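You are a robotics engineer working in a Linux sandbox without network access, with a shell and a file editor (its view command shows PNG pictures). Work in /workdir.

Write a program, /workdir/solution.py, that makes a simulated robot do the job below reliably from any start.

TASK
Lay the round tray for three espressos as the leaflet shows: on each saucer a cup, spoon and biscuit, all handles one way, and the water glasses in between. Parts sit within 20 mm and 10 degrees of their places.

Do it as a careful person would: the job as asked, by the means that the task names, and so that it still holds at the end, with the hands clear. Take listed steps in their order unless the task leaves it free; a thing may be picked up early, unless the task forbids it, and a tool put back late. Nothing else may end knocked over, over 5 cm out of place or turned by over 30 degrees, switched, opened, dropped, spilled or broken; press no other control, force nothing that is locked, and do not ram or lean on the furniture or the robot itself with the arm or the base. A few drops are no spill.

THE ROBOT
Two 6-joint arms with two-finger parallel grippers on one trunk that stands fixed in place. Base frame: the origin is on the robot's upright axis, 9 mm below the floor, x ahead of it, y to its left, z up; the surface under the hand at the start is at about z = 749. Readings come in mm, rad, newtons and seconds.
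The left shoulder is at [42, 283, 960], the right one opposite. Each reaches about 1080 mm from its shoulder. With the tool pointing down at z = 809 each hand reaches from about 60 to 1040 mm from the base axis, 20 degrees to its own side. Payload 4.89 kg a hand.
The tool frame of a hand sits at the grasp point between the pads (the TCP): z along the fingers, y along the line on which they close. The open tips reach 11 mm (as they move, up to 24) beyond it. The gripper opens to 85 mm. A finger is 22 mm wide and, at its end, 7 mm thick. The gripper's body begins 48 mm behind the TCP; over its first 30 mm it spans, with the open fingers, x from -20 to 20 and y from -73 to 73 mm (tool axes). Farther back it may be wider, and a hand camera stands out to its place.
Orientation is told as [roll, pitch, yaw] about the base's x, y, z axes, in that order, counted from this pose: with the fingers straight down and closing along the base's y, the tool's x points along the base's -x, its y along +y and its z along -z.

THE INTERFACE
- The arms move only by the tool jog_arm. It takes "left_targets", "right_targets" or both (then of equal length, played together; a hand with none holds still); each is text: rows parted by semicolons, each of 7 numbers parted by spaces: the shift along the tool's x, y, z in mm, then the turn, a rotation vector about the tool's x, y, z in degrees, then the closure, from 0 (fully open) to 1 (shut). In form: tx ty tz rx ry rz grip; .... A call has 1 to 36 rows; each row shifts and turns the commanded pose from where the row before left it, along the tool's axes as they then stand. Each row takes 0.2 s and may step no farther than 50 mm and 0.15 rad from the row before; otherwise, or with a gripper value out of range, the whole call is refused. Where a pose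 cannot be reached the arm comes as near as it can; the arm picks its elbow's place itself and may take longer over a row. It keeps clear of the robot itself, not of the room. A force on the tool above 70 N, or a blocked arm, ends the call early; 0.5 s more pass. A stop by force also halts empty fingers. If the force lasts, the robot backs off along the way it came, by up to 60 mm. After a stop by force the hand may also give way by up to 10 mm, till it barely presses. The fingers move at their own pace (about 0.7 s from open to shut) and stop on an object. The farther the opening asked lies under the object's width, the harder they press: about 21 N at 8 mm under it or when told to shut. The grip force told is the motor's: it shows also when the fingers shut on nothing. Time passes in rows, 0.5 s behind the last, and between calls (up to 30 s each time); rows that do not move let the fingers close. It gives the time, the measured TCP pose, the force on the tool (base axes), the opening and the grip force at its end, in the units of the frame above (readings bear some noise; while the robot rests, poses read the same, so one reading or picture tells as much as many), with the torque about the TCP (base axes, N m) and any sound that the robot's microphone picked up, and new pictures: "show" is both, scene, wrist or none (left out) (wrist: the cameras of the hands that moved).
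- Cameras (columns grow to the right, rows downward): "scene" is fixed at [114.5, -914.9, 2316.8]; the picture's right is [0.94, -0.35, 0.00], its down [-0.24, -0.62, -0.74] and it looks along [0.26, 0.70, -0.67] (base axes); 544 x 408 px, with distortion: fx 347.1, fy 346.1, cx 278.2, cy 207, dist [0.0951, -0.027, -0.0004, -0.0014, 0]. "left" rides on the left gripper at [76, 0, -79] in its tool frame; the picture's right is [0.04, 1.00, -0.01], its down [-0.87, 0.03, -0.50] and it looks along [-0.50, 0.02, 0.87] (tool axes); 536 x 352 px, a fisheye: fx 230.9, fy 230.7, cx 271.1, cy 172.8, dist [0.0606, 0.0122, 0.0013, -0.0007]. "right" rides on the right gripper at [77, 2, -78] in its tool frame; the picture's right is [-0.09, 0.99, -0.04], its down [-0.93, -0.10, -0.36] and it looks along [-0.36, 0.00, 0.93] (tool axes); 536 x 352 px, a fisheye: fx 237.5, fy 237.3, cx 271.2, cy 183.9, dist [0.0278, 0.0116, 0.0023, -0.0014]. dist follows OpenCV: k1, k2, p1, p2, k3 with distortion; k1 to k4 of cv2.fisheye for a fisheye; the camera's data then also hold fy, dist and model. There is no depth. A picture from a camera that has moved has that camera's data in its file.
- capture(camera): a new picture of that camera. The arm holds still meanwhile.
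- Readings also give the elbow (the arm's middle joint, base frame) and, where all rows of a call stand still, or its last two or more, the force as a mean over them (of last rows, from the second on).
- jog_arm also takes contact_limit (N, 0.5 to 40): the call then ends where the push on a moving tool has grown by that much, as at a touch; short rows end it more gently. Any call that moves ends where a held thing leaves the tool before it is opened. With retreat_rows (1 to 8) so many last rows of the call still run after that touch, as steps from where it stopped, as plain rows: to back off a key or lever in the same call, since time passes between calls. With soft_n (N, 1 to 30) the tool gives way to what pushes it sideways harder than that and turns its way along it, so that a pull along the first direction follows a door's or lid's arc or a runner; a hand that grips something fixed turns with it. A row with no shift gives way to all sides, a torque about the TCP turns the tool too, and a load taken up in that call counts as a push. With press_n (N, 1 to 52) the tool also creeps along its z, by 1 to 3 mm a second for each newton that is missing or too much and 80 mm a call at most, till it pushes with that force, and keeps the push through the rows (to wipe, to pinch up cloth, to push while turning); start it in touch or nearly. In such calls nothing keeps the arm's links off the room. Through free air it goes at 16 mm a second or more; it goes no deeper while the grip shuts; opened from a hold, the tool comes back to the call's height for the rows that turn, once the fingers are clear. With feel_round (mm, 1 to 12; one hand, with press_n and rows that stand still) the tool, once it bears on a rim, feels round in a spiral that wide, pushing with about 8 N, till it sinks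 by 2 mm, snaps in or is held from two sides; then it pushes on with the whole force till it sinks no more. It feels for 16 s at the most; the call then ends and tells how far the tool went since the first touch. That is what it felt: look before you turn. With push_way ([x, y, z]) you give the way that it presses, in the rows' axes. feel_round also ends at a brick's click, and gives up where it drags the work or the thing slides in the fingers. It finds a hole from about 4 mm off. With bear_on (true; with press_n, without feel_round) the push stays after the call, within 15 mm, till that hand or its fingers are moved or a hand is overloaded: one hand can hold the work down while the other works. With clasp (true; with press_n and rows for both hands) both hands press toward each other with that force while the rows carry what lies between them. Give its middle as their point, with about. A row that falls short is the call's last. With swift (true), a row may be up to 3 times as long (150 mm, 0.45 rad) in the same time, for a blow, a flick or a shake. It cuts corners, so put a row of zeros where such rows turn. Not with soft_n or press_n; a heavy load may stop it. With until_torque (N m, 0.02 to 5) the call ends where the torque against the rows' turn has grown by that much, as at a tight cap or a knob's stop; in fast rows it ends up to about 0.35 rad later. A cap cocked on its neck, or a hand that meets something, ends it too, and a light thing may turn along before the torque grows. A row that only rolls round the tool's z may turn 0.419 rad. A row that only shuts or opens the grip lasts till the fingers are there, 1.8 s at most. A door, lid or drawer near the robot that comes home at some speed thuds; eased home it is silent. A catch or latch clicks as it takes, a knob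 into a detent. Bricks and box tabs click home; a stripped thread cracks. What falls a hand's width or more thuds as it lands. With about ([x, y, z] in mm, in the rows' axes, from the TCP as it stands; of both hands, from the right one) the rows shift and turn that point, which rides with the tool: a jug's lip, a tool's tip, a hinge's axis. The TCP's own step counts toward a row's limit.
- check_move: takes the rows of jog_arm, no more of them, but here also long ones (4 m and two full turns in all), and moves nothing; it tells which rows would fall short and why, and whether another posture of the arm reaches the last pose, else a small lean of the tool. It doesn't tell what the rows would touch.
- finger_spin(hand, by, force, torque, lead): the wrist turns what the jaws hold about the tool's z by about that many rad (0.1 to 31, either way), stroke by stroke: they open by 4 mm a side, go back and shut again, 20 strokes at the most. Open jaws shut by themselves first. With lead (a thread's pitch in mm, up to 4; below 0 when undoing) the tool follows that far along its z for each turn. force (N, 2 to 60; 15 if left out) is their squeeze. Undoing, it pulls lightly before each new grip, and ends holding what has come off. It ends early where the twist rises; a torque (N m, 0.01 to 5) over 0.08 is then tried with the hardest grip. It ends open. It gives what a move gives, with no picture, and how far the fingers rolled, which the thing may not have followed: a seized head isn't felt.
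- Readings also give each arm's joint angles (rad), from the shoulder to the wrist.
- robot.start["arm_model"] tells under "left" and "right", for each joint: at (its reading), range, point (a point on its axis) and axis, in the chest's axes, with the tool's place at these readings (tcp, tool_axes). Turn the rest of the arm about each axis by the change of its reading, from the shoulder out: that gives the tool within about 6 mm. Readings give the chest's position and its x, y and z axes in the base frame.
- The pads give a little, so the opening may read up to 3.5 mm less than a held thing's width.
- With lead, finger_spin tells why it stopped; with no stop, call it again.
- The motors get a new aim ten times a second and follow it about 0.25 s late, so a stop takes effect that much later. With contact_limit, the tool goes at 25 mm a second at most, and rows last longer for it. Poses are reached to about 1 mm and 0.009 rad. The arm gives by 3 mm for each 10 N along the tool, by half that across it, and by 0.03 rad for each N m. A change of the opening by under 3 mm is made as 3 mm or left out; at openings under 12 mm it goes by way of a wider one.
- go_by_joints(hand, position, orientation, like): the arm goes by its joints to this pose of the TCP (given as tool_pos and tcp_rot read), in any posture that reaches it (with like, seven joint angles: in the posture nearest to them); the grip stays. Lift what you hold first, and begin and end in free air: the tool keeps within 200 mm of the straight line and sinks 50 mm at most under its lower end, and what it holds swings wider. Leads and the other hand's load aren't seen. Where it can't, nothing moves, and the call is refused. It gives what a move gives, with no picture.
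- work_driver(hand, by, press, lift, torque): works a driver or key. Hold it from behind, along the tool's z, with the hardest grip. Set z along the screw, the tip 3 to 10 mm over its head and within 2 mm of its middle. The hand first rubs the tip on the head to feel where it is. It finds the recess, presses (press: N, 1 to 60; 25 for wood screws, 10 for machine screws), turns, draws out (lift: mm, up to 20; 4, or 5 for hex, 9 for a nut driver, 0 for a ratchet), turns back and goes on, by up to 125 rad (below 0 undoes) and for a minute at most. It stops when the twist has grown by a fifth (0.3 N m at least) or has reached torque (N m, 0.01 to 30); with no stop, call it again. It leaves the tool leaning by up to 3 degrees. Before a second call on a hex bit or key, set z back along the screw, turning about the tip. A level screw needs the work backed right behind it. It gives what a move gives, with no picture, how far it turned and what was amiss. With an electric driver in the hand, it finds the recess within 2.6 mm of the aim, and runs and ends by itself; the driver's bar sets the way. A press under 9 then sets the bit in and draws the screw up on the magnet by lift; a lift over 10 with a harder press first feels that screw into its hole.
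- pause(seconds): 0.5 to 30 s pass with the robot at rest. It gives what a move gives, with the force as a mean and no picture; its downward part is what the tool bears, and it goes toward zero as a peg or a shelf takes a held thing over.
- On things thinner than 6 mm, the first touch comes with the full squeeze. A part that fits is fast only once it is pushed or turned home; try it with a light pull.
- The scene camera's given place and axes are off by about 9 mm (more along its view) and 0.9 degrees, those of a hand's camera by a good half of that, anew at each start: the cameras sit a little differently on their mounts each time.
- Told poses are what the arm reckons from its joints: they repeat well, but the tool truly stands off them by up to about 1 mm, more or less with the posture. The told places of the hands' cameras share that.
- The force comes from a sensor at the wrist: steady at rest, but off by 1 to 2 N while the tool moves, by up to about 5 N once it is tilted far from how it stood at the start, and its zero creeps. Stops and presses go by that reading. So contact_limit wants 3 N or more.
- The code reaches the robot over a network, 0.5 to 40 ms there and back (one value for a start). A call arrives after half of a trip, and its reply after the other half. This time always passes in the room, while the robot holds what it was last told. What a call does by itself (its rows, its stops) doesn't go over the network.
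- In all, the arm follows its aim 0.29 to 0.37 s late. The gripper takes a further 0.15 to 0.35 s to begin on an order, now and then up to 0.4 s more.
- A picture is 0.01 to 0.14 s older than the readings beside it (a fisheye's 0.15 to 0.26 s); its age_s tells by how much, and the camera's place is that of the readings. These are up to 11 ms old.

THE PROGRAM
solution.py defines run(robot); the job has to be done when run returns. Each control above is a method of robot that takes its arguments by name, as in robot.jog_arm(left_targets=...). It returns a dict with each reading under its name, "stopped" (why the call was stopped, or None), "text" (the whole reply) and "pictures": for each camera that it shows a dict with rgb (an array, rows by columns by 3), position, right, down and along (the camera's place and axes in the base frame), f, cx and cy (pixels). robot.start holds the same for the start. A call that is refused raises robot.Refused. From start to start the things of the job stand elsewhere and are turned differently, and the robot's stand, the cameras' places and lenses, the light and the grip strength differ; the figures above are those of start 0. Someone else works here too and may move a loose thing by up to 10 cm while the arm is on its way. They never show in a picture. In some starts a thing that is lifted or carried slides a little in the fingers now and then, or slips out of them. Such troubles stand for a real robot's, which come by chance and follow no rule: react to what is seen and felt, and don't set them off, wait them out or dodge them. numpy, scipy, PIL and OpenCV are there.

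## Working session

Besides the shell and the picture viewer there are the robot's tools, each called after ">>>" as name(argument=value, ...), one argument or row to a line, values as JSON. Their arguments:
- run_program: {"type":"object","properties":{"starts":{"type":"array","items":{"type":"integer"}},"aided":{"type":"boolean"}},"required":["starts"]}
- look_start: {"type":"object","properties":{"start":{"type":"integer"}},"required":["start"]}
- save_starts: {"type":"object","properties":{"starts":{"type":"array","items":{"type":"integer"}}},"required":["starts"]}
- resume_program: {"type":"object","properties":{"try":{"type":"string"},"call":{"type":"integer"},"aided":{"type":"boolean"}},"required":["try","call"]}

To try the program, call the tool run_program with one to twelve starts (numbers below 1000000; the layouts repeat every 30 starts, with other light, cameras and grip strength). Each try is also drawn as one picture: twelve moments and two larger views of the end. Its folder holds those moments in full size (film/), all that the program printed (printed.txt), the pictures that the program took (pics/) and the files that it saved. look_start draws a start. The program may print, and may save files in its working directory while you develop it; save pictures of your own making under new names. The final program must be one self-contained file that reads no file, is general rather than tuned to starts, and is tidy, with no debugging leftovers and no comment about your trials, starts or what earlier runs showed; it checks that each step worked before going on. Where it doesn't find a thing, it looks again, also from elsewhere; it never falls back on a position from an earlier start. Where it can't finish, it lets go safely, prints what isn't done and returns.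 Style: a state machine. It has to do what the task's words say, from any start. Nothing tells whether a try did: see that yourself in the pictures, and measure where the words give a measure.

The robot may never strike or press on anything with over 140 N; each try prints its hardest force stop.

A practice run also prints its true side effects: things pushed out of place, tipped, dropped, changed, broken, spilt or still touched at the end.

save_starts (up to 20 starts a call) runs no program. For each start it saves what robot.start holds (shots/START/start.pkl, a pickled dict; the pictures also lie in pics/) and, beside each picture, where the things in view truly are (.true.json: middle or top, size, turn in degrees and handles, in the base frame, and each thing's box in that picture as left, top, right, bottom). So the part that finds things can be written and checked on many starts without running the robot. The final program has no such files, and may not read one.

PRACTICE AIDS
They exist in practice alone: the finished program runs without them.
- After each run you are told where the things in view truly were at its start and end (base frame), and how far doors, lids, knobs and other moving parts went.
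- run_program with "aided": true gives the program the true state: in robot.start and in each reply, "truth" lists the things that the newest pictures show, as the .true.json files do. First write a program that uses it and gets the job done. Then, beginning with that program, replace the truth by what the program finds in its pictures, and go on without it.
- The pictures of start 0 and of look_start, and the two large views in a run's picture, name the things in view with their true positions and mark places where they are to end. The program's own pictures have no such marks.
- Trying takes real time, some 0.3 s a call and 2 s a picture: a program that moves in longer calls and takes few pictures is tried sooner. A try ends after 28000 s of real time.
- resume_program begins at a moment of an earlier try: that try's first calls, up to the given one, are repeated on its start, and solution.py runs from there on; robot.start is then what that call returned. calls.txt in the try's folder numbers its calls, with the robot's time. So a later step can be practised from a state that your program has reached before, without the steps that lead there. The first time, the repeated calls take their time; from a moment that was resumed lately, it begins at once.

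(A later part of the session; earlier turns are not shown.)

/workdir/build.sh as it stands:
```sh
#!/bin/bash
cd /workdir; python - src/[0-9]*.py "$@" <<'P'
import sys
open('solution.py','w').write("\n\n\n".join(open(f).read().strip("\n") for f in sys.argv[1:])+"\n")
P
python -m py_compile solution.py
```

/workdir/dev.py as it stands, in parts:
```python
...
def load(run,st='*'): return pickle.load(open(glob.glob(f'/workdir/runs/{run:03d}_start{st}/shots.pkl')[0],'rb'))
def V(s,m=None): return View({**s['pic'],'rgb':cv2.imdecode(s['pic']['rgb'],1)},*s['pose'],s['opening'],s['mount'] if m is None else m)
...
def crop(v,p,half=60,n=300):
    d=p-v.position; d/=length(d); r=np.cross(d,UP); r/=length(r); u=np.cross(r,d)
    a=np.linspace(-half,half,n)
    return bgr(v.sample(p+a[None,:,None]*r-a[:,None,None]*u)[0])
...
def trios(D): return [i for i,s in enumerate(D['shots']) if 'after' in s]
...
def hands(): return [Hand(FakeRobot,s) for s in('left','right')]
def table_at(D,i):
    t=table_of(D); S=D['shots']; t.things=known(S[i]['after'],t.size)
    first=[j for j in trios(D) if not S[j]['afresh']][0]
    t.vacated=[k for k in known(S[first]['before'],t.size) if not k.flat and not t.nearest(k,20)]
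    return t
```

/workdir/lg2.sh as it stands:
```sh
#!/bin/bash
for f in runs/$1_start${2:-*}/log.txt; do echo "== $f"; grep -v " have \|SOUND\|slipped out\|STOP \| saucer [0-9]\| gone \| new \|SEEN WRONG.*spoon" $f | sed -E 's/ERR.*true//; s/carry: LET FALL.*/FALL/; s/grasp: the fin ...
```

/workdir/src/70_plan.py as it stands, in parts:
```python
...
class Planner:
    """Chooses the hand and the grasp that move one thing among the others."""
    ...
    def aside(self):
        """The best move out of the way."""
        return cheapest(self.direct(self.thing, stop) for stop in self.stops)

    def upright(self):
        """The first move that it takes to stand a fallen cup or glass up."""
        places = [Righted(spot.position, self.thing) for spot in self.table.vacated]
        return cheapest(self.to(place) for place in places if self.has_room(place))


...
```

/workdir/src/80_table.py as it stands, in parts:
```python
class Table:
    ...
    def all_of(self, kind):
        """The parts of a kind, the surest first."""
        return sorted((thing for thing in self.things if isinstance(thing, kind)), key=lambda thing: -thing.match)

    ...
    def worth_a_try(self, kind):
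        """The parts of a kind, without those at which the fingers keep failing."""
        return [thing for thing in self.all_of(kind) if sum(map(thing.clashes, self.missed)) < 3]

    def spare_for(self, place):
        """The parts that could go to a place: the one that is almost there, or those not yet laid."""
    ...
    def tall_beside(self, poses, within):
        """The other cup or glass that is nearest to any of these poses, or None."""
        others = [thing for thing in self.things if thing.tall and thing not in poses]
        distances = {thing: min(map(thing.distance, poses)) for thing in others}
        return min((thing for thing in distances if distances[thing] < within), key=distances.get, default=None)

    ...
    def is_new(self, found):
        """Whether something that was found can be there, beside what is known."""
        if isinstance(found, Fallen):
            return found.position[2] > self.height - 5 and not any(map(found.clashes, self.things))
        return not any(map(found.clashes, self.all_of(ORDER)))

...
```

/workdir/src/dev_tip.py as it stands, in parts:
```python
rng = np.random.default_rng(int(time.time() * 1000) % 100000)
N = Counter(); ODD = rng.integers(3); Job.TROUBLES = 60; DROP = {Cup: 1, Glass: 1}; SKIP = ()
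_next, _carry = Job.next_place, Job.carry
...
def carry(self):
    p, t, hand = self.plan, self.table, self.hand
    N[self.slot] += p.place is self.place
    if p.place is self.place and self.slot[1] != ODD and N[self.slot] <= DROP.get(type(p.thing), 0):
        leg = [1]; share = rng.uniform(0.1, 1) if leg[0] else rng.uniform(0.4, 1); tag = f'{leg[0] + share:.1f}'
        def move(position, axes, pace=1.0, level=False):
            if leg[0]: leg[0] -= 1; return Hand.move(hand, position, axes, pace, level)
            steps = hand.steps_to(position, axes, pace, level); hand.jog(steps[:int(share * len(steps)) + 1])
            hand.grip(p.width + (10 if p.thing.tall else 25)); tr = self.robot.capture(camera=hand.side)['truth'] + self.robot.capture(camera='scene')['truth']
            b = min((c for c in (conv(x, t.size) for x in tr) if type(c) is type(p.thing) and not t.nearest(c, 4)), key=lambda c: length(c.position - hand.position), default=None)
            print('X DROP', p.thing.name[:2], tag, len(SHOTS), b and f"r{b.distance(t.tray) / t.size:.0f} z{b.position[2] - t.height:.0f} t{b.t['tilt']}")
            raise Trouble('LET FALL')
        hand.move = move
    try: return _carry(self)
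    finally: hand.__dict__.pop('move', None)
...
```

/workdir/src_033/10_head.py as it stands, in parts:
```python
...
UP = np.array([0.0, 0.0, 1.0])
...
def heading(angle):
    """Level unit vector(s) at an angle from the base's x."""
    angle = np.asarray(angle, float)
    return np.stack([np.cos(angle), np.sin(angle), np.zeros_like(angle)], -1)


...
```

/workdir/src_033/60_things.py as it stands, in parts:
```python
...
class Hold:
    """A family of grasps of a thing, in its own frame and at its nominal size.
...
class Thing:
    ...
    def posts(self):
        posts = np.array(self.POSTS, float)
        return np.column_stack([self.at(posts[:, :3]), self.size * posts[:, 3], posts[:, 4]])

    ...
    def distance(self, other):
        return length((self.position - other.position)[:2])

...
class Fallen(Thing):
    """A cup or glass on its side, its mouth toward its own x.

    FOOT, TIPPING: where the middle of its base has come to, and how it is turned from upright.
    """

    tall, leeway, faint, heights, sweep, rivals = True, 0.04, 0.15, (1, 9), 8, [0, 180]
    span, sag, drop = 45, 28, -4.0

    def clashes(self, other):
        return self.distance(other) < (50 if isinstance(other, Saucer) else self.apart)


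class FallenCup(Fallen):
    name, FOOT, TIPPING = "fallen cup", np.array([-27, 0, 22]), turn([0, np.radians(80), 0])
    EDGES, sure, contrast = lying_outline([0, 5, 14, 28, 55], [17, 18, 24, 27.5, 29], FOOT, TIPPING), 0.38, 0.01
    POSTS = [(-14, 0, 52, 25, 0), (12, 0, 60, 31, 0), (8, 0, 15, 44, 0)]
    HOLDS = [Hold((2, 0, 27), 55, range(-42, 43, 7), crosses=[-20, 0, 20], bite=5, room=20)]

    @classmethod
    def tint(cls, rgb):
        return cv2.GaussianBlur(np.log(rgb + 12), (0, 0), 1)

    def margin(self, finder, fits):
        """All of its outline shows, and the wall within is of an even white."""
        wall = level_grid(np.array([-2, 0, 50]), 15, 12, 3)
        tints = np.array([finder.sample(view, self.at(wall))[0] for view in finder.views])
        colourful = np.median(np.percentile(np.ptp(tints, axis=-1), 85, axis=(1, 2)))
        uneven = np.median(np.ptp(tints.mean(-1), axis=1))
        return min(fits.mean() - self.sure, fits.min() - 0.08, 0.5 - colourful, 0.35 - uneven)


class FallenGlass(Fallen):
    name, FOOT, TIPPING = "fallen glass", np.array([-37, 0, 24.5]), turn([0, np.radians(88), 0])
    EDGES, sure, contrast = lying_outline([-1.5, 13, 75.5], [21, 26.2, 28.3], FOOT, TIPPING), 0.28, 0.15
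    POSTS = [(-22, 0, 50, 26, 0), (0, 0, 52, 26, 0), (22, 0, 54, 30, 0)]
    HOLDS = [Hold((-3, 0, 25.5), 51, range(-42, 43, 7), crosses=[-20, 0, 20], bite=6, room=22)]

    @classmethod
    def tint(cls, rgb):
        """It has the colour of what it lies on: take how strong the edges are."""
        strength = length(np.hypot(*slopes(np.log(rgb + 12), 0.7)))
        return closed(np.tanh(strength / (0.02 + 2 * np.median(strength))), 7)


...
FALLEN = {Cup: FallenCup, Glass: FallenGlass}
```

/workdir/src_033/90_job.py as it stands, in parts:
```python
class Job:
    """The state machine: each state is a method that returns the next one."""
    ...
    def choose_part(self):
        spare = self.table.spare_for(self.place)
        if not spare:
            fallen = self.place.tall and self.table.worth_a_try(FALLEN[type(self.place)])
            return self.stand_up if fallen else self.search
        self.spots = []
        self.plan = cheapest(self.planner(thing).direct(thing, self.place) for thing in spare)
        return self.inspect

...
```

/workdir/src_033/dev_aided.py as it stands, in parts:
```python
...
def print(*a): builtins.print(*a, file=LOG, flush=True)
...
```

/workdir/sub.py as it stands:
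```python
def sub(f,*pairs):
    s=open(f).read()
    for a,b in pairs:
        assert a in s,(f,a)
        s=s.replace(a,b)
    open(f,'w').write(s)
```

```bash
cd /workdir && sed -n '1,/^class Saucer/p' src/60_things.py | sed -n '/^class Hold/,$p'; sed -n '/^class Cup/,/^class Fallen(/p' src/60_things.py; cat > t61.py <<'E'
from dev import *
D=load(35,227); S=D['shots']
I=[i for i in trios(D) if any(n=='fallen cup' for n,*_ in S[i]['after'])]
i=I[8]; t=table_at(D,i); H=hands()
for k in t.things:
    if k.tall: print(k.name,k.position,round(np.degrees(k.yaw)),round(k.match,2))
f=t.all_of(FallenCup)[0]
cv2.imwrite('v/a.png',np.hstack([crop(V(S[i+j]),f.position+25*UP,130) for j in range(3)]))
c=t.tall_beside([f],110)
for shrink in (0,3,6,10,15,60):
  for th,o in ((f,c),(c,f)):
    P=Planner(H,t,th,[]); own=o.posts()
    for p in own:
        m=(P.posts==p).all(1); P.posts[m,3]-=shrink; P.posts[m,2]-=shrink
    print(shrink,th.name,round((P.upright() if th is f else P.aside()).cost,1),end=' | ')
  print()
E
python t61.py
```

```text
class Hold:
    """A family of grasps of a thing, in its own frame and at its nominal size.

    pinch, bite, shifts: the point that the fingers take, how far their tips go beyond it, and how
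    far sideways it may be moved. width, room: the thing's width there, and the extra opening.
    azimuths, tilts, crosses: the hand's turn about the upright, about the line on which the fingers
    close, and across that line, in degrees. cost: how much less it is liked than others.
    """

    def __init__(self, pinch, width, tilts, azimuths=(0,), crosses=(0,), shifts=(0,), bite=0, room=12, cost=0):
        self.width, self.room = width, room
        *angles, shift = combinations(azimuths, tilts, crosses, [0, 180], shifts)
        azimuth, tilt, cross, flip = np.radians(angles)
        turns = Rotation.from_euler("ZXY", np.column_stack([azimuth, cross, -tilt])).as_matrix()
        self.axes = turns @ yawed(flip) @ TOOL_DOWN
        self.pinches = pinch + np.outer(shift, heading(azimuth[0]))
        self.costs = cost + tilt ** 2 + 4 * (cross - cross.mean()) ** 2 + 0.01 * np.abs(shift)
        if bite:
            self.to_tips = bite * self.axes[:, :, 2]
        else:
            # A flat thing is taken by the lower corner of the tips.
            self.to_tips = heading(azimuth) * (7 * np.tanh(3 * tilt))[:, None] + np.outer(11 * np.sin(tilt), UP)


class Thing:
    """A part, or a place for one. Its position is the middle of its foot; measures are nominal.

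    symmetry: in how many turns about the upright it looks the same. apart: how near two can be.
    EDGES, sure, leeway: the pieces of its outline, how well they must match for it to count as seen,
    and how much less will do where it is expected. faint: the match under which it is plainly gone.
    TINT, contrast: the mix of log colours that falls outward across them, and what is a faint fall.
    heights: how far above the table its foot may be. sweep: the step in which its yaw is tried.
    rivals: the turns in which it looks almost the same.
    POSTS: upright cylinders that cover it, as (x, y, top, radius, slope of a hollow top).
    HOLDS: the ways to take it.
    slide: how far the fingers come in along themselves. span, sag: how far it stands out and hangs
    down when carried. drop: how high above its place it is let go.
    """

    symmetry, tall, flat, apart = 1, False, False, 40
    leeway, faint, contrast, heights, sweep, rivals = 0.1, 0.28, 0.04, (0, 5, 10, 16), 0, [0]
    slide, sag, drop = 0.0, 0.0, 0.5

    def __init__(self, position, yaw, size, pitch=0.0):
        self.position, self.yaw, self.size, self.pitch = np.array(position, float), yaw, size, pitch
        # As last seen: its margin, how well its outline matched, and the share of that in sight.
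        self.match, self.likeness, self.in_sight = 0.0, 0.0, 0.0

    def at(self, points):
        return self.position + self.size * np.asarray(points, float) @ yawed(self.yaw).T

    @classmethod
    def tint(cls, rgb):
        return cv2.GaussianBlur(np.log(rgb + 12) @ np.float32(cls.TINT), (0, 0), 0.6)

    def margin(self, finder, fits):
        """Above zero if it is there, given how well each piece of its outline matches."""
        return fits.mean() - self.sure

    def posts(self):
        posts = np.array(self.POSTS, float)
        return np.column_stack([self.at(posts[:, :3]), self.size * posts[:, 3], posts[:, 4]])

    def in_the_way(self):
        """Those of its posts that the hand which takes it has to keep off."""
        return np.zeros((0, 5))

    def distance(self, other):
        return length((self.position - other.position)[:2])

    def angle(self, other):
        return np.degrees(abs(wrap(self.yaw - other.yaw, 2 * np.pi / self.symmetry)))

    def clashes(self, other):
        """Whether the two cannot both be there."""
        return (type(other) is type(self) or self.tall and other.tall) and self.distance(other) < self.apart

    def grasps(self, hold):
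        """The tool's positions and axes for one of its holds, in its own frame."""
        pinches = self.size * (hold.pinches + self.pitch * hold.pinches[:, :1] * UP)
        return pinches + hold.to_tips - tip_depth(self.size * hold.width) * hold.axes[:, :, 2], hold.axes


class Tray(Thing):
    EDGES, sure, TINT, heights = [oval(TRAY_RADIUS, TRAY_RADIUS, TRAY_RIM, 120)], 0.55, (-0.5, -0.5, 0), [0]
    POSTS = [(0, 0, 26, TRAY_RADIUS, 1.15), (0, 0, TRAY_FLOOR, TRAY_RADIUS, 0), (0, 0, 0, 3000, 0)]


class Saucer(Thing):
class Cup(Thing):
    name, tall, on_saucer, facing = "cup", True, (0, 0, 10.7), -90
    EDGES, sure, TINT = [hole(oval(25.5, 25.5, 55, 48)), oval(29, 29, 55, 48)], 0.53, (0, 0, 1)
    HANDLE = np.array([(36.6 + 9.8 * np.cos(angle), 0, 35.5 + 11.8 * np.sin(angle))
                       for angle in np.linspace(-1.75, 1.9, 24)])
    HANDLE_RADIUS = 2.56
    POSTS = [(0, 0, 55, 30, 0), (33, 0, 51, 6, 0), (40, 0, 51, 6, 0), (47, 0, 50, 6, 0)]
    HOLDS = [Hold((0, 0, 46), 58, range(0, 61, 5), range(0, 360, 10), bite=10)]
    span = 45

    def margin(self, finder, fits):
        """The rim's outer edge counts less, as it is lost against white."""
        return fits @ [0.75, 0.25] - self.sure

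    def in_the_way(self):
        return self.posts()[1:]


class Glass(Thing):
    name, tall, symmetry = "glass", True, 48
    EDGES, sure, TINT = [hole(oval(24.7, 24.7, 72, 48)), oval(27.1, 27.1, 72, 48)], 0.48, (-0.5, -0.5, 0)
    POSTS = [(0, 0, 75, 27, 0)]
    HOLDS = [Hold((0, 0, 64), 53, range(0, 61, 5), bite=10, room=14)]
    span = 27


class Fallen(Thing):
glass [906.  288.4 747.6] 0 0.43
glass [ 907.3 -355.   748. ] 0 0.42
cup [903.7   7.  754.4] 273 0.16
glass [ 937.6 -247.7  746.9] 0 0.44
cup [1011.3 -252.5  747.3] 126 0.23
fallen cup [1012.6 -196.   736.4] 35 0.23
0 fallen cup inf | 0 cup inf | 
3 fallen cup inf | 3 cup inf | 
6 fallen cup inf | 6 cup inf | 
10 fallen cup inf | 10 cup inf | 
15 fallen cup 3.6 | 15 cup 1.4 | 
60 fallen cup 2.9 | 60 cup 0.3 | 
```

View /workdir/v/a.png

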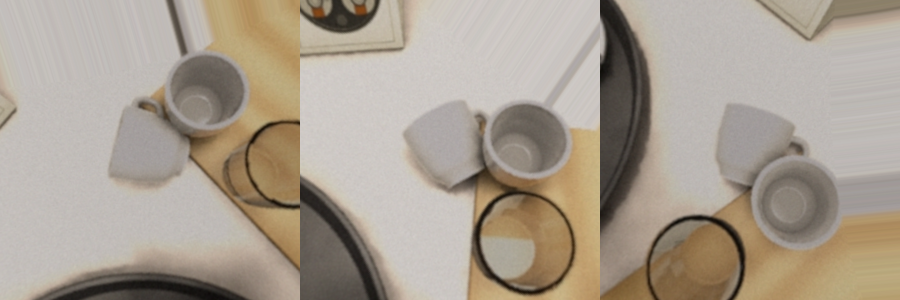

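```bash
cd /workdir && rm -rf src_035 && cp -r src src_035 && cat > e.py <<'E'
from sub import sub
sub('src/60_things.py',
('''    close, and across that line, in degrees. cost: how much less it is liked than others.
    """

    def __init__(self, pinch, width, tilts, azimuths=(0,), crosses=(0,), shifts=(0,), bite=0, room=12, cost=0):''',
'''    close, and across that line, in degrees. wall: the radius of a wall round that point, if it is taken
    by that instead. cost: how much less it is liked than others.
    """

    def __init__(self, pinch, width, tilts, azimuths=(0,), crosses=(0,), shifts=(0,), bite=0, room=12, wall=0, cost=0):'''),
('''np.outer(shift, heading(azimuth[0]))
''','''np.outer(shift, heading(azimuth[0])) + wall * heading(azimuth + np.pi / 2)
'''),
('''    HOLDS = [Hold((0, 0, 46), 58, range(0, 61, 5), range(0, 360, 10), bite=10)]
''','''    HOLDS = [Hold((0, 0, 46), 58, range(0, 61, 5), range(0, 360, 10), bite=10),
             Hold((0, 0, 51), 7, range(0, 41, 10), range(0, 360, 15), bite=14, wall=26, cost=3)]
'''),
('''    HOLDS = [Hold((0, 0, 64), 53, range(0, 61, 5), bite=10, room=14)]
''','''    HOLDS = [Hold((0, 0, 64), 53, range(0, 61, 5), bite=10, room=14),
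             Hold((0, 0, 69), 6, range(0, 41, 10), (0, 180), bite=14, wall=24.5, cost=3)]
'''),
('''    FOOT, TIPPING: where the middle of its base has come to, and how it is turned from upright.
''','''    FOOT, TIPPING: where the middle of its base has come to, and how it is turned from upright.
    sunk: how far under the table's top it may seem to lie.
'''),
('''    name, FOOT, TIPPING = "fallen cup", np''','''    name, sunk, FOOT, TIPPING = "fallen cup", 5, np'''),
('''    name, FOOT, TIPPING = "fallen glass", np''','''    name, sunk, FOOT, TIPPING = "fallen glass", 3, np'''),
)
sub('src/80_table.py',("self.height - 5 and not any","self.height - found.sunk and not any"))
sub('src/90_job.py',
('''        spare = self.table.spare_for(self.place)
        if not spare:
            fallen = self.place.tall and self.table.worth_a_try(FALLEN[type(self.place)])
            return self.stand_up if fallen else self.search
''','''        """A fallen part is stood up first, unless spare ones stand close round it."""
        spare = self.table.spare_for(self.place)
        fallen = self.place.tall and self.table.worth_a_try(FALLEN[type(self.place)])
        if fallen and all(thing.distance(fallen[0]) > 110 for thing in spare):
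            return self.stand_up
        if not spare:
            return self.search
'''))
E
python e.py && sed -i 's/range(0, 41, 10), (0, 180), bite=14, wall=24.5/range(-40, 41, 10), bite=14, wall=24.5/' src/60_things.py && python t61.py | tail -6 && awk 'length>120' src/[0-9]*.py
cat > src/dev_wall.py <<'E'
for K in (Cup, Glass): K.HOLDS[1].costs -= 3; K.HOLDS = K.HOLDS[1:]
_next = Job.next_place
def next_place(self):
    for K in (Spoon, Biscuit):
        for i in range(3): self.tries[K, i] = 99
    r = _next(self)
    return None if r == self.review else r
Job.next_place = next_place
E
./build.sh src/dev_log.py src/dev_wall.py
```

```text
0 fallen cup inf | 0 cup inf | 
3 fallen cup inf | 3 cup inf | 
6 fallen cup inf | 6 cup inf | 
10 fallen cup inf | 10 cup 7.9 | 
15 fallen cup 3.6 | 15 cup 1.4 | 
60 fallen cup 2.9 | 60 cup 0.3 | 
```

```bash
cd /workdir && sed -i 's/7, range(0, 41, 10), range(0, 360, 15)/7, range(-40, 41, 10), range(0, 360, 15)/' src/60_things.py && python t61.py | tail -6 && ./build.sh src/dev_log.py src/dev_wall.py
```

```text
0 fallen cup inf | 0 cup 6.2 | 
3 fallen cup inf | 3 cup 6.2 | 
6 fallen cup inf | 6 cup 6.2 | 
10 fallen cup inf | 10 cup 6.2 | 
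15 fallen cup 3.6 | 15 cup 1.4 | 
60 fallen cup 2.9 | 60 cup 0.3 | 
```

>>> run_program(
  starts=[227,230,233,236],
  aided=true,
)

```text
start 227: the program ran to its end; ended at 635 s after 317 calls; force stops 0; side effects: none; picture: runs/036_start227/film.png
truly, at the start (base frame, mm): round bar tray middle [805.0, 2.0, 751.0], turned -89.0 degrees; small saucer middle [672.0, 411.0, 757.0], turned -65.0 degrees; demitasse cup middle [1023.0, -258.0, 777.0], turned -28.0 degrees; demitasse spoon middle [764.0, -315.0, 760.0], turned 90.0 degrees; wrapped ginger biscuit middle [771.0, -423.0, 762.0], turned 90.0 degrees; small water glass middle [938.0, -244.0, 787.0], turned -40.0 degrees; small saucer middle [765.0, 296.0, 757.0], turned 120.0 degrees; demitasse cup middle [1032.0, -335.0, 777.0], turned -24.0 degrees; demitasse spoon middle [794.0, -298.0, 761.0], turned 85.0 degrees; wrapped ginger biscuit middle [825.0, -423.0, 762.0], turned 90.0 degrees; small water glass middle [907.0, -355.0, 787.0], turned -75.0 degrees; small saucer middle [905.0, 400.0, 757.0], turned 16.0 degrees; demitasse cup middle [1005.0, -429.0, 777.0], turned -109.0 degrees; demitasse spoon middle [851.0, -301.0, 761.0], turned 90.0 degrees; wrapped ginger biscuit middle [880.0, -423.0, 762.0], turned 90.0 degrees; small water glass middle [906.0, 288.0, 787.0], turned -111.0 degrees
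truly, at the end (base frame, mm): round bar tray middle [805.0, 2.0, 751.0], turned -89.0 degrees; small saucer middle [904.0, 5.0, 752.0], turned -94.0 degrees; demitasse cup middle [758.0, -94.0, 783.0], turned -86.0 degrees; demitasse spoon middle [764.0, -315.0, 760.0], turned 90.0 degrees; wrapped ginger biscuit middle [771.0, -424.0, 762.0], turned 90.0 degrees; small water glass middle [677.0, -5.0, 782.0], turned -9.0 degrees; small saucer middle [752.0, 86.0, 752.0], turned 122.0 degrees; demitasse cup middle [751.0, 73.0, 783.0], turned -88.0 degrees; demitasse spoon middle [794.0, -298.0, 761.0], turned 85.0 degrees; wrapped ginger biscuit middle [825.0, -423.0, 762.0], turned 90.0 degrees; small water glass middle [874.0, -111.0, 782.0], turned -60.0 degrees; small saucer middle [759.0, -85.0, 752.0], turned 23.0 degrees; demitasse cup middle [907.0, -3.0, 783.0], turned -95.0 degrees; demitasse spoon middle [851.0, -302.0, 761.0], turned 90.0 degrees; wrapped ginger biscuit middle [880.0, -423.0, 762.0], turned 90.0 degrees; small water glass middle [864.0, 113.0, 782.0], turned -129.0 degrees

start 230: the program ran to its end; ended at 675 s after 333 calls; force stops 0; side effects: none; picture: runs/036_start230/film.png
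truly, at the start (base frame, mm): round bar tray middle [793.0, 91.0, 754.0], turned -90.0 degrees; small saucer middle [606.0, 446.0, 759.0], turned -47.0 degrees; demitasse cup middle [1051.0, -125.0, 779.0], turned -30.0 degrees; demitasse spoon middle [785.0, -204.0, 764.0], turned 100.0 degrees; wrapped ginger biscuit middle [810.0, -331.0, 764.0], turned 97.0 degrees; small water glass middle [932.0, -133.0, 789.0], turned 151.0 degrees; small saucer middle [748.0, 358.0, 759.0], turned 148.0 degrees; demitasse cup middle [1036.0, -248.0, 779.0], turned -166.0 degrees; demitasse spoon middle [837.0, -200.0, 764.0], turned 87.0 degrees; wrapped ginger biscuit middle [866.0, -325.0, 764.0], turned 97.0 degrees; small water glass middle [944.0, -222.0, 789.0], turned -139.0 degrees; small saucer middle [791.0, 509.0, 759.0], turned 71.0 degrees; demitasse cup middle [1045.0, -324.0, 779.0], turned 159.0 degrees; demitasse spoon middle [878.0, -195.0, 764.0], turned 97.0 degrees; wrapped ginger biscuit middle [921.0, -319.0, 764.0], turned -170.0 degrees; small water glass middle [846.0, 413.0, 789.0], turned -134.0 degrees
truly, at the end (base frame, mm): round bar tray middle [793.0, 91.0, 754.0], turned -90.0 degrees; small saucer middle [889.0, 110.0, 755.0], turned -63.0 degrees; demitasse cup middle [765.0, -9.0, 785.0], turned -78.0 degrees; demitasse spoon middle [785.0, -204.0, 764.0], turned 100.0 degrees; wrapped ginger biscuit middle [810.0, -331.0, 764.0], turned 97.0 degrees; small water glass middle [671.0, 64.0, 784.0], turned -120.0 degrees; small saucer middle [732.0, 164.0, 755.0], turned 164.0 degrees; demitasse cup middle [889.0, 100.0, 785.0], turned -78.0 degrees; demitasse spoon middle [837.0, -200.0, 764.0], turned 87.0 degrees; wrapped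 ginger biscuit middle [866.0, -325.0, 764.0], turned 97.0 degrees; small water glass middle [873.0, -9.0, 784.0], turned -154.0 degrees; small saucer middle [762.0, -1.0, 755.0], turned 71.0 degrees; demitasse cup middle [736.0, 155.0, 785.0], turned -81.0 degrees; demitasse spoon middle [878.0, -195.0, 764.0], turned 97.0 degrees; wrapped ginger biscuit middle [921.0, -319.0, 764.0], turned -170.0 degrees; small water glass middle [836.0, 206.0, 784.0], turned -149.0 degrees

start 233: the program ran to its end; ended at 615 s after 300 calls; force stops 0; side effects: none; picture: runs/036_start233/film.png
truly, at the start (base frame, mm): round bar tray middle [786.0, 97.0, 761.0], turned -60.0 degrees; small saucer middle [603.0, 449.0, 766.0], turned 12.0 degrees; demitasse cup middle [1042.0, -114.0, 785.0], turned -33.0 degrees; demitasse spoon middle [778.0, -199.0, 769.0], turned 97.0 degrees; wrapped ginger biscuit middle [802.0, -321.0, 770.0], turned -82.0 degrees; small water glass middle [921.0, -134.0, 795.0], turned -23.0 degrees; small saucer middle [714.0, 358.0, 766.0], turned -21.0 degrees; demitasse cup middle [1054.0, -213.0, 785.0], turned -47.0 degrees; demitasse spoon middle [823.0, -220.0, 766.0], turned 88.0 degrees; wrapped ginger biscuit middle [860.0, -312.0, 770.0], turned 121.0 degrees; small water glass middle [939.0, -236.0, 795.0], turned 75.0 degrees; small saucer middle [796.0, 483.0, 766.0], turned 12.0 degrees; demitasse cup middle [1038.0, -281.0, 785.0], turned 117.0 degrees; demitasse spoon middle [864.0, -213.0, 766.0], turned 94.0 degrees; wrapped ginger biscuit middle [929.0, -310.0, 770.0], turned 128.0 degrees; small water glass middle [844.0, 389.0, 796.0], turned -174.0 degrees
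truly, at the end (base frame, mm): round bar tray middle [786.0, 97.0, 761.0], turned -60.0 degrees; small saucer middle [881.0, 114.0, 762.0], turned -4.0 degrees; demitasse cup middle [757.0, -2.0, 792.0], turned -78.0 degrees; demitasse spoon middle [778.0, -199.0, 769.0], turned 97.0 degrees; wrapped ginger biscuit middle [802.0, -321.0, 770.0], turned -82.0 degrees; small water glass middle [662.0, 69.0, 791.0], turned 38.0 degrees; small saucer middle [724.0, 170.0, 762.0], turned -14.0 degrees; demitasse cup middle [886.0, 107.0, 792.0], turned -72.0 degrees; demitasse spoon middle [823.0, -220.0, 766.0], turned 88.0 degrees; wrapped ginger biscuit middle [860.0, -312.0, 770.0], turned 121.0 degrees; small water glass middle [866.0, -2.0, 791.0], turned 62.0 degrees; small saucer middle [755.0, 7.0, 762.0], turned 21.0 degrees; demitasse cup middle [726.0, 161.0, 792.0], turned -81.0 degrees; demitasse spoon middle [864.0, -213.0, 766.0], turned 94.0 degrees; wrapped ginger biscuit middle [929.0, -311.0, 770.0], turned 128.0 degrees; small water glass middle [826.0, 212.0, 791.0], turned 172.0 degrees

start 236: the program ran to its end; ended at 677 s after 330 calls; force stops 0; side effects: none; picture: runs/036_start236/film.png
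truly, at the start (base frame, mm): round bar tray middle [825.0, 69.0, 748.0], turned -74.0 degrees; small saucer middle [658.0, 430.0, 754.0], turned 108.0 degrees; demitasse cup middle [1037.0, -174.0, 772.0], turned -42.0 degrees; demitasse spoon middle [790.0, -247.0, 757.0], turned 90.0 degrees; wrapped ginger biscuit middle [788.0, -356.0, 758.0], turned 93.0 degrees; small water glass middle [928.0, -195.0, 782.0], turned -175.0 degrees; small saucer middle [759.0, 327.0, 754.0], turned 31.0 degrees; demitasse cup middle [1046.0, -272.0, 772.0], turned -52.0 degrees; demitasse spoon middle [824.0, -240.0, 757.0], turned 93.0 degrees; wrapped ginger biscuit middle [846.0, -353.0, 758.0], turned 93.0 degrees; small water glass middle [924.0, -271.0, 782.0], turned 99.0 degrees; small saucer middle [824.0, 482.0, 754.0], turned 32.0 degrees; demitasse cup middle [1061.0, -360.0, 772.0], turned -47.0 degrees; demitasse spoon middle [867.0, -237.0, 757.0], turned 93.0 degrees; wrapped ginger biscuit middle [904.0, -349.0, 758.0], turned 93.0 degrees; small water glass middle [867.0, 353.0, 782.0], turned -53.0 degrees
truly, at the end (base frame, mm): round bar tray middle [825.0, 69.0, 748.0], turned -74.0 degrees; small saucer middle [915.0, 77.0, 749.0], turned 87.0 degrees; demitasse cup middle [790.0, -23.0, 778.0], turned -82.0 degrees; demitasse spoon middle [790.0, -247.0, 757.0], turned 90.0 degrees; wrapped ginger biscuit middle [788.0, -356.0, 758.0], turned 93.0 degrees; small water glass middle [706.0, 55.0, 777.0], turned -153.0 degrees; small saucer middle [770.0, 143.0, 749.0], turned 40.0 degrees; demitasse cup middle [917.0, 69.0, 778.0], turned -82.0 degrees; demitasse spoon middle [824.0, -240.0, 757.0], turned 93.0 degrees; wrapped ginger biscuit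 middle [846.0, -353.0, 758.0], turned 93.0 degrees; small water glass middle [891.0, -30.0, 777.0], turned 40.0 degrees; small saucer middle [787.0, -14.0, 749.0], turned 39.0 degrees; demitasse cup middle [769.0, 131.0, 778.0], turned -90.0 degrees; demitasse spoon middle [867.0, -237.0, 757.0], turned 93.0 degrees; wrapped ginger biscuit middle [904.0, -350.0, 758.0], turned 93.0 degrees; small water glass middle [876.0, 183.0, 777.0], turned -67.0 degrees
```

```bash
cd /workdir && for f in runs/036*/log.txt; do grep -v 'have\|saucer\|END\|Not done' $f | cut -d' ' -f2- | sed -E 's/ERR.*true//; s/ +/ /g' | cut -c1-90; echo; done
```

```text
 touch pick 11.1
 SEEN WRONG 19 spoon 0.17 [ 1.9 1.5 -11.5] 0.9
 changed 52 cup
 gone 53 glass [ 907.1 -355.2 746.8]
 new 53 glass [ 935.2 -364.6 747.9] 0.42
 touch put 3.3
cup 0 right cost 0.3 w -0.3 [4.4 2.9 0.1] -7.0
 touch put 2.2
cup 1 right cost 0.2 w -0.7 [-2.1 -1.3 0.1] -0.0
cup 2 right cost 0.3 w 0.1 [-1.2 -1.6 0.1] -8.0
cup 2 right cost 0.0 w -1.5 [-1.6 2.9 0.1] 2.0
 touch put 3.5
glass 0 left cost 0.0 w -0.4 [-1.8 -3.6 -0.5] -0.0
glass 1 right cost 0.0 w -0.4 [ 0.4 -3.7 -0.5] 0.0
glass 2 right cost 0.0 w -0.4 [ 1.3 -2.9 -0.5] -0.0

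 touch pick 11.6
cup 0 right cost 0.7 w 0.7 [-1.8 2.5 -0.1] 1.6
cup 1 right cost 0.4 w -0.1 [ 2.6 1.9 -0.1] -1.4
cup 2 right cost 0.7 w 0.7 [ 2.9 1.7 -0.1] 6.6
 changed 73 cup
 changed 80 cup
cup 2 left cost 0.0 w -0.9 [ 1.2 3.3 -0.1] 1.6
glass 0 left cost 0.0 w -0.7 [-0.7 -3.6 0.1] 0.0
glass 1 right cost 0.0 w -0.2 [-3.1 -2.5 0.1] 0.0
glass 2 right cost 0.0 w -0.2 [ 1.2 -3.9 0.1] -0.0

 touch pick 10.9
 SEEN WRONG 22 spoon 0.15 [-6.9 1.9 -8.9] -2.6
cup 0 right cost 0.6 w 1.1 [ 3.3 3.1 -0.9] 7.0
 changed 59 cup
cup 1 right cost 0.6 w 1.1 [ 1.5 2.2 -0.9] -2.0
cup 2 right cost 0.6 w 0.7 [ 1.2 1.9 -0.9] 1.0
 touch put 5.5
glass 0 left cost 0.0 w -0.5 [-0.4 -3.8 -0.7] -0.0
 touch put 5.2
glass 1 right cost 0.0 w -0.1 [-1.9 -3.5 -0.7] 0.0
glass 2 right cost 0.0 w -0.1 [ 0.2 -3.9 -0.7] 0.0

 touch pick 10.8
 SEEN WRONG 22 spoon 0.05 [ -8.5 1. -12.5] 2.0
cup 0 right cost 0.5 w 0.2 [1. 2.5 0.6] 2.4
 touch pick 19.7
reach: the hand met something on its way to the cup
 gone 60 cup [1053.4 -351.4 744.4]
 new 60 cup [1002.6 -314.3 744. ] 0.34
cup 1 right cost 0.1 w -0.2 [-0.6 -1.5 0.6] -5.6
 changed 73 cup
 changed 80 cup
cup 2 right cost 0.4 w 0.2 [2.4 1.9 0.6] 2.4
glass 0 left cost 0.0 w 0.1 [2.8 3.3 0.2] 0.0
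glass 1 right cost 0.0 w 0.1 [-3.1 -1.4 0.2] 0.0
glass 2 right cost 0.0 w 0.1 [ 1.9 -3.1 0.2] -0.0
```

```bash
cd /workdir && sed -i 's/ODD = rng.integers(3)/ODD = 7/; s/leg = \[1\]/leg = [0]/' src/dev_tip.py && ./build.sh src/dev_log.py src/dev_tip.py
```

```text
(no output)
```

>>> run_program(
  starts=[223,216,225,232],
  aided=true,
)

```text
start 223: the program ran to its end; ended at 1214 s after 647 calls; force stops 0; side effects: none; picture: runs/037_start223/film.png
truly, at the start (base frame, mm): round bar tray middle [797.0, 37.0, 749.0], turned -71.0 degrees; small saucer middle [620.0, 412.0, 755.0], turned -49.0 degrees; demitasse cup middle [1021.0, -164.0, 774.0], turned -10.0 degrees; demitasse spoon middle [777.0, -285.0, 759.0], turned 129.0 degrees; wrapped ginger biscuit middle [817.0, -407.0, 759.0], turned -162.0 degrees; small water glass middle [940.0, -189.0, 785.0], turned 87.0 degrees; small saucer middle [739.0, 302.0, 755.0], turned -103.0 degrees; demitasse cup middle [1071.0, -248.0, 774.0], turned -48.0 degrees; demitasse spoon middle [815.0, -278.0, 758.0], turned 113.0 degrees; wrapped ginger biscuit middle [876.0, -388.0, 759.0], turned 108.0 degrees; small water glass middle [955.0, -266.0, 785.0], turned -25.0 degrees; small saucer middle [815.0, 459.0, 755.0], turned 39.0 degrees; demitasse cup middle [1084.0, -320.0, 774.0], turned 16.0 degrees; demitasse spoon middle [855.0, -257.0, 759.0], turned 116.0 degrees; wrapped ginger biscuit middle [935.0, -368.0, 759.0], turned -70.0 degrees; small water glass middle [852.0, 347.0, 785.0], turned -48.0 degrees
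truly, at the end (base frame, mm): round bar tray middle [797.0, 37.0, 749.0], turned -71.0 degrees; small saucer middle [893.0, 50.0, 750.0], turned -71.0 degrees; demitasse cup middle [739.0, 103.0, 782.0], turned -82.0 degrees; demitasse spoon middle [933.0, 50.0, 763.0], turned 102.0 degrees; wrapped ginger biscuit middle [714.0, -63.0, 761.0], turned -81.0 degrees; small water glass middle [875.0, -65.0, 781.0], turned 132.0 degrees; small saucer middle [736.0, 115.0, 750.0], turned -96.0 degrees; demitasse cup middle [763.0, -70.0, 782.0], turned -80.0 degrees; demitasse spoon middle [775.0, 116.0, 763.0], turned 101.0 degrees; wrapped ginger biscuit middle [691.0, 108.0, 760.0], turned 99.0 degrees; small water glass middle [667.0, 18.0, 781.0], turned -3.0 degrees; small saucer middle [760.0, -56.0, 750.0], turned 46.0 degrees; demitasse cup middle [896.0, 36.0, 782.0], turned -82.0 degrees; demitasse spoon middle [802.0, -53.0, 764.0], turned 99.0 degrees; wrapped ginger biscuit middle [848.0, 43.0, 760.0], turned -83.0 degrees; small water glass middle [845.0, 156.0, 781.0], turned -59.0 degrees

start 216: the program ran to its end; ended at 1225 s after 639 calls; force stops 0; side effects: none; picture: runs/037_start216/film.png
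truly, at the start (base frame, mm): round bar tray middle [791.0, -171.0, 762.0], turned -88.0 degrees; small saucer middle [763.0, 229.0, 767.0], turned -41.0 degrees; demitasse cup middle [914.0, -408.0, 786.0], turned -2.0 degrees; demitasse spoon middle [684.0, -463.0, 770.0], turned 77.0 degrees; wrapped ginger biscuit middle [688.0, -575.0, 773.0], turned 90.0 degrees; small water glass middle [830.0, -430.0, 797.0], turned 19.0 degrees; small saucer middle [844.0, 85.0, 767.0], turned -67.0 degrees; demitasse cup middle [915.0, -487.0, 786.0], turned -160.0 degrees; demitasse spoon middle [728.0, -448.0, 772.0], turned 90.0 degrees; wrapped ginger biscuit middle [742.0, -575.0, 773.0], turned 90.0 degrees; small water glass middle [815.0, -506.0, 797.0], turned -79.0 degrees; small saucer middle [955.0, 198.0, 767.0], turned 45.0 degrees; demitasse cup middle [935.0, -571.0, 786.0], turned 137.0 degrees; demitasse spoon middle [761.0, -451.0, 772.0], turned 84.0 degrees; wrapped ginger biscuit middle [796.0, -575.0, 773.0], turned 90.0 degrees; small water glass middle [952.0, 89.0, 796.0], turned 131.0 degrees
truly, at the end (base frame, mm): round bar tray middle [791.0, -171.0, 762.0], turned -88.0 degrees; small saucer middle [883.0, -192.0, 763.0], turned -85.0 degrees; demitasse cup middle [725.0, -248.0, 792.0], turned -103.0 degrees; demitasse spoon middle [802.0, -95.0, 775.0], turned 80.0 degrees; wrapped ginger biscuit middle [723.0, -69.0, 773.0], turned 76.0 degrees; small water glass middle [875.0, -83.0, 791.0], turned 41.0 degrees; small saucer middle [766.0, -80.0, 763.0], turned -43.0 degrees; demitasse cup middle [763.0, -90.0, 792.0], turned -107.0 degrees; demitasse spoon middle [918.0, -204.0, 775.0], turned 79.0 degrees; wrapped ginger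 biscuit middle [839.0, -182.0, 772.0], turned 76.0 degrees; small water glass middle [825.0, -289.0, 791.0], turned -160.0 degrees; small saucer middle [727.0, -237.0, 763.0], turned 53.0 degrees; demitasse cup middle [881.0, -202.0, 792.0], turned -102.0 degrees; demitasse spoon middle [763.0, -251.0, 775.0], turned 77.0 degrees; wrapped ginger biscuit middle [683.0, -226.0, 773.0], turned 76.0 degrees; small water glass middle [670.0, -140.0, 791.0], turned 121.0 degrees

start 225: the program ran to its end; ended at 1353 s after 648 calls; force stops 0; side effects: none; picture: runs/037_start225/film.png
truly, at the start (base frame, mm): round bar tray middle [775.0, 171.0, 744.0], turned -77.0 degrees; small saucer middle [601.0, 567.0, 750.0], turned -179.0 degrees; demitasse cup middle [965.0, 9.0, 768.0], turned 20.0 degrees; demitasse spoon middle [744.0, -119.0, 756.0], turned 132.0 degrees; wrapped ginger biscuit middle [781.0, -227.0, 757.0], turned 15.0 degrees; small water glass middle [869.0, -19.0, 778.0], turned -100.0 degrees; small saucer middle [677.0, 462.0, 750.0], turned 159.0 degrees; demitasse cup middle [997.0, -72.0, 768.0], turned 68.0 degrees; demitasse spoon middle [791.0, -117.0, 754.0], turned 132.0 degrees; wrapped ginger biscuit middle [838.0, -208.0, 757.0], turned 109.0 degrees; small water glass middle [916.0, -125.0, 778.0], turned -151.0 degrees; small saucer middle [754.0, 575.0, 750.0], turned -88.0 degrees; demitasse cup middle [1035.0, -159.0, 768.0], turned 8.0 degrees; demitasse spoon middle [828.0, -91.0, 756.0], turned 148.0 degrees; wrapped ginger biscuit middle [894.0, -188.0, 757.0], turned 18.0 degrees; small water glass middle [819.0, 447.0, 776.0], turned 91.0 degrees
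truly, at the end (base frame, mm): round bar tray middle [775.0, 171.0, 744.0], turned -77.0 degrees; small saucer middle [719.0, 238.0, 745.0], turned 152.0 degrees; demitasse cup middle [862.0, 173.0, 773.0], turned -79.0 degrees; demitasse spoon middle [896.0, 187.0, 757.0], turned 101.0 degrees; wrapped ginger biscuit middle [822.0, 176.0, 754.0], turned 98.0 degrees; small water glass middle [845.0, 84.0, 772.0], turned -88.0 degrees; small saucer middle [860.0, 184.0, 745.0], turned 144.0 degrees; demitasse cup middle [747.0, 80.0, 773.0], turned -79.0 degrees; demitasse spoon middle [781.0, 94.0, 757.0], turned 102.0 degrees; wrapped ginger biscuit middle [679.0, 231.0, 754.0], turned 99.0 degrees; small water glass middle [663.0, 152.0, 772.0], turned -117.0 degrees; small saucer middle [746.0, 91.0, 745.0], turned -89.0 degrees; demitasse cup middle [722.0, 227.0, 773.0], turned -81.0 degrees; demitasse spoon middle [755.0, 241.0, 757.0], turned 101.0 degrees; wrapped ginger biscuit middle [706.0, 84.0, 754.0], turned -81.0 degrees; small water glass middle [814.0, 277.0, 772.0], turned 77.0 degrees

start 232: the program ran to its end; ended at 1847 s after 816 calls; force stops 0; side effects: none; picture: runs/037_start232/film.png
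truly, at the start (base frame, mm): round bar tray middle [815.0, 102.0, 751.0], turned -84.0 degrees; small saucer middle [669.0, 491.0, 757.0], turned -21.0 degrees; demitasse cup middle [1016.0, -146.0, 775.0], turned -132.0 degrees; demitasse spoon middle [781.0, -182.0, 762.0], turned 89.0 degrees; wrapped ginger biscuit middle [779.0, -294.0, 762.0], turned -91.0 degrees; small water glass middle [931.0, -134.0, 785.0], turned -30.0 degrees; small saucer middle [782.0, 377.0, 757.0], turned -135.0 degrees; demitasse cup middle [1013.0, -225.0, 775.0], turned -50.0 degrees; demitasse spoon middle [821.0, -183.0, 762.0], turned 89.0 degrees; wrapped ginger biscuit middle [833.0, -295.0, 762.0], turned -91.0 degrees; small water glass middle [917.0, -222.0, 785.0], turned -156.0 degrees; small saucer middle [876.0, 504.0, 757.0], turned -172.0 degrees; demitasse cup middle [1011.0, -308.0, 775.0], turned 20.0 degrees; demitasse spoon middle [853.0, -200.0, 760.0], turned 79.0 degrees; wrapped ginger biscuit middle [887.0, -296.0, 762.0], turned -91.0 degrees; small water glass middle [884.0, 365.0, 785.0], turned 54.0 degrees
truly, at the end (base frame, mm): round bar tray middle [815.0, 102.0, 751.0], turned -84.0 degrees; small saucer middle [906.0, 108.0, 752.0], turned -47.0 degrees; demitasse cup middle [907.0, 98.0, 781.0], turned -86.0 degrees; demitasse spoon middle [946.0, 110.0, 765.0], turned 95.0 degrees; wrapped ginger biscuit middle [863.0, 105.0, 761.0], turned -87.0 degrees; small water glass middle [883.0, 2.0, 780.0], turned -15.0 degrees; small saucer middle [763.0, 177.0, 752.0], turned -128.0 degrees; demitasse cup middle [764.0, 167.0, 781.0], turned -84.0 degrees; demitasse spoon middle [801.0, 173.0, 764.0], turned 97.0 degrees; wrapped ginger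 biscuit middle [720.0, 173.0, 761.0], turned -88.0 degrees; small water glass middle [694.0, 92.0, 780.0], turned -133.0 degrees; small saucer middle [776.0, 19.0, 752.0], turned -171.0 degrees; demitasse cup middle [1034.0, -320.0, 770.0], turned 43.0 degrees; demitasse spoon middle [815.0, 18.0, 764.0], turned 95.0 degrees; wrapped ginger biscuit middle [732.0, 17.0, 762.0], turned -86.0 degrees; small water glass middle [867.0, 210.0, 780.0], turned 41.0 degrees
```

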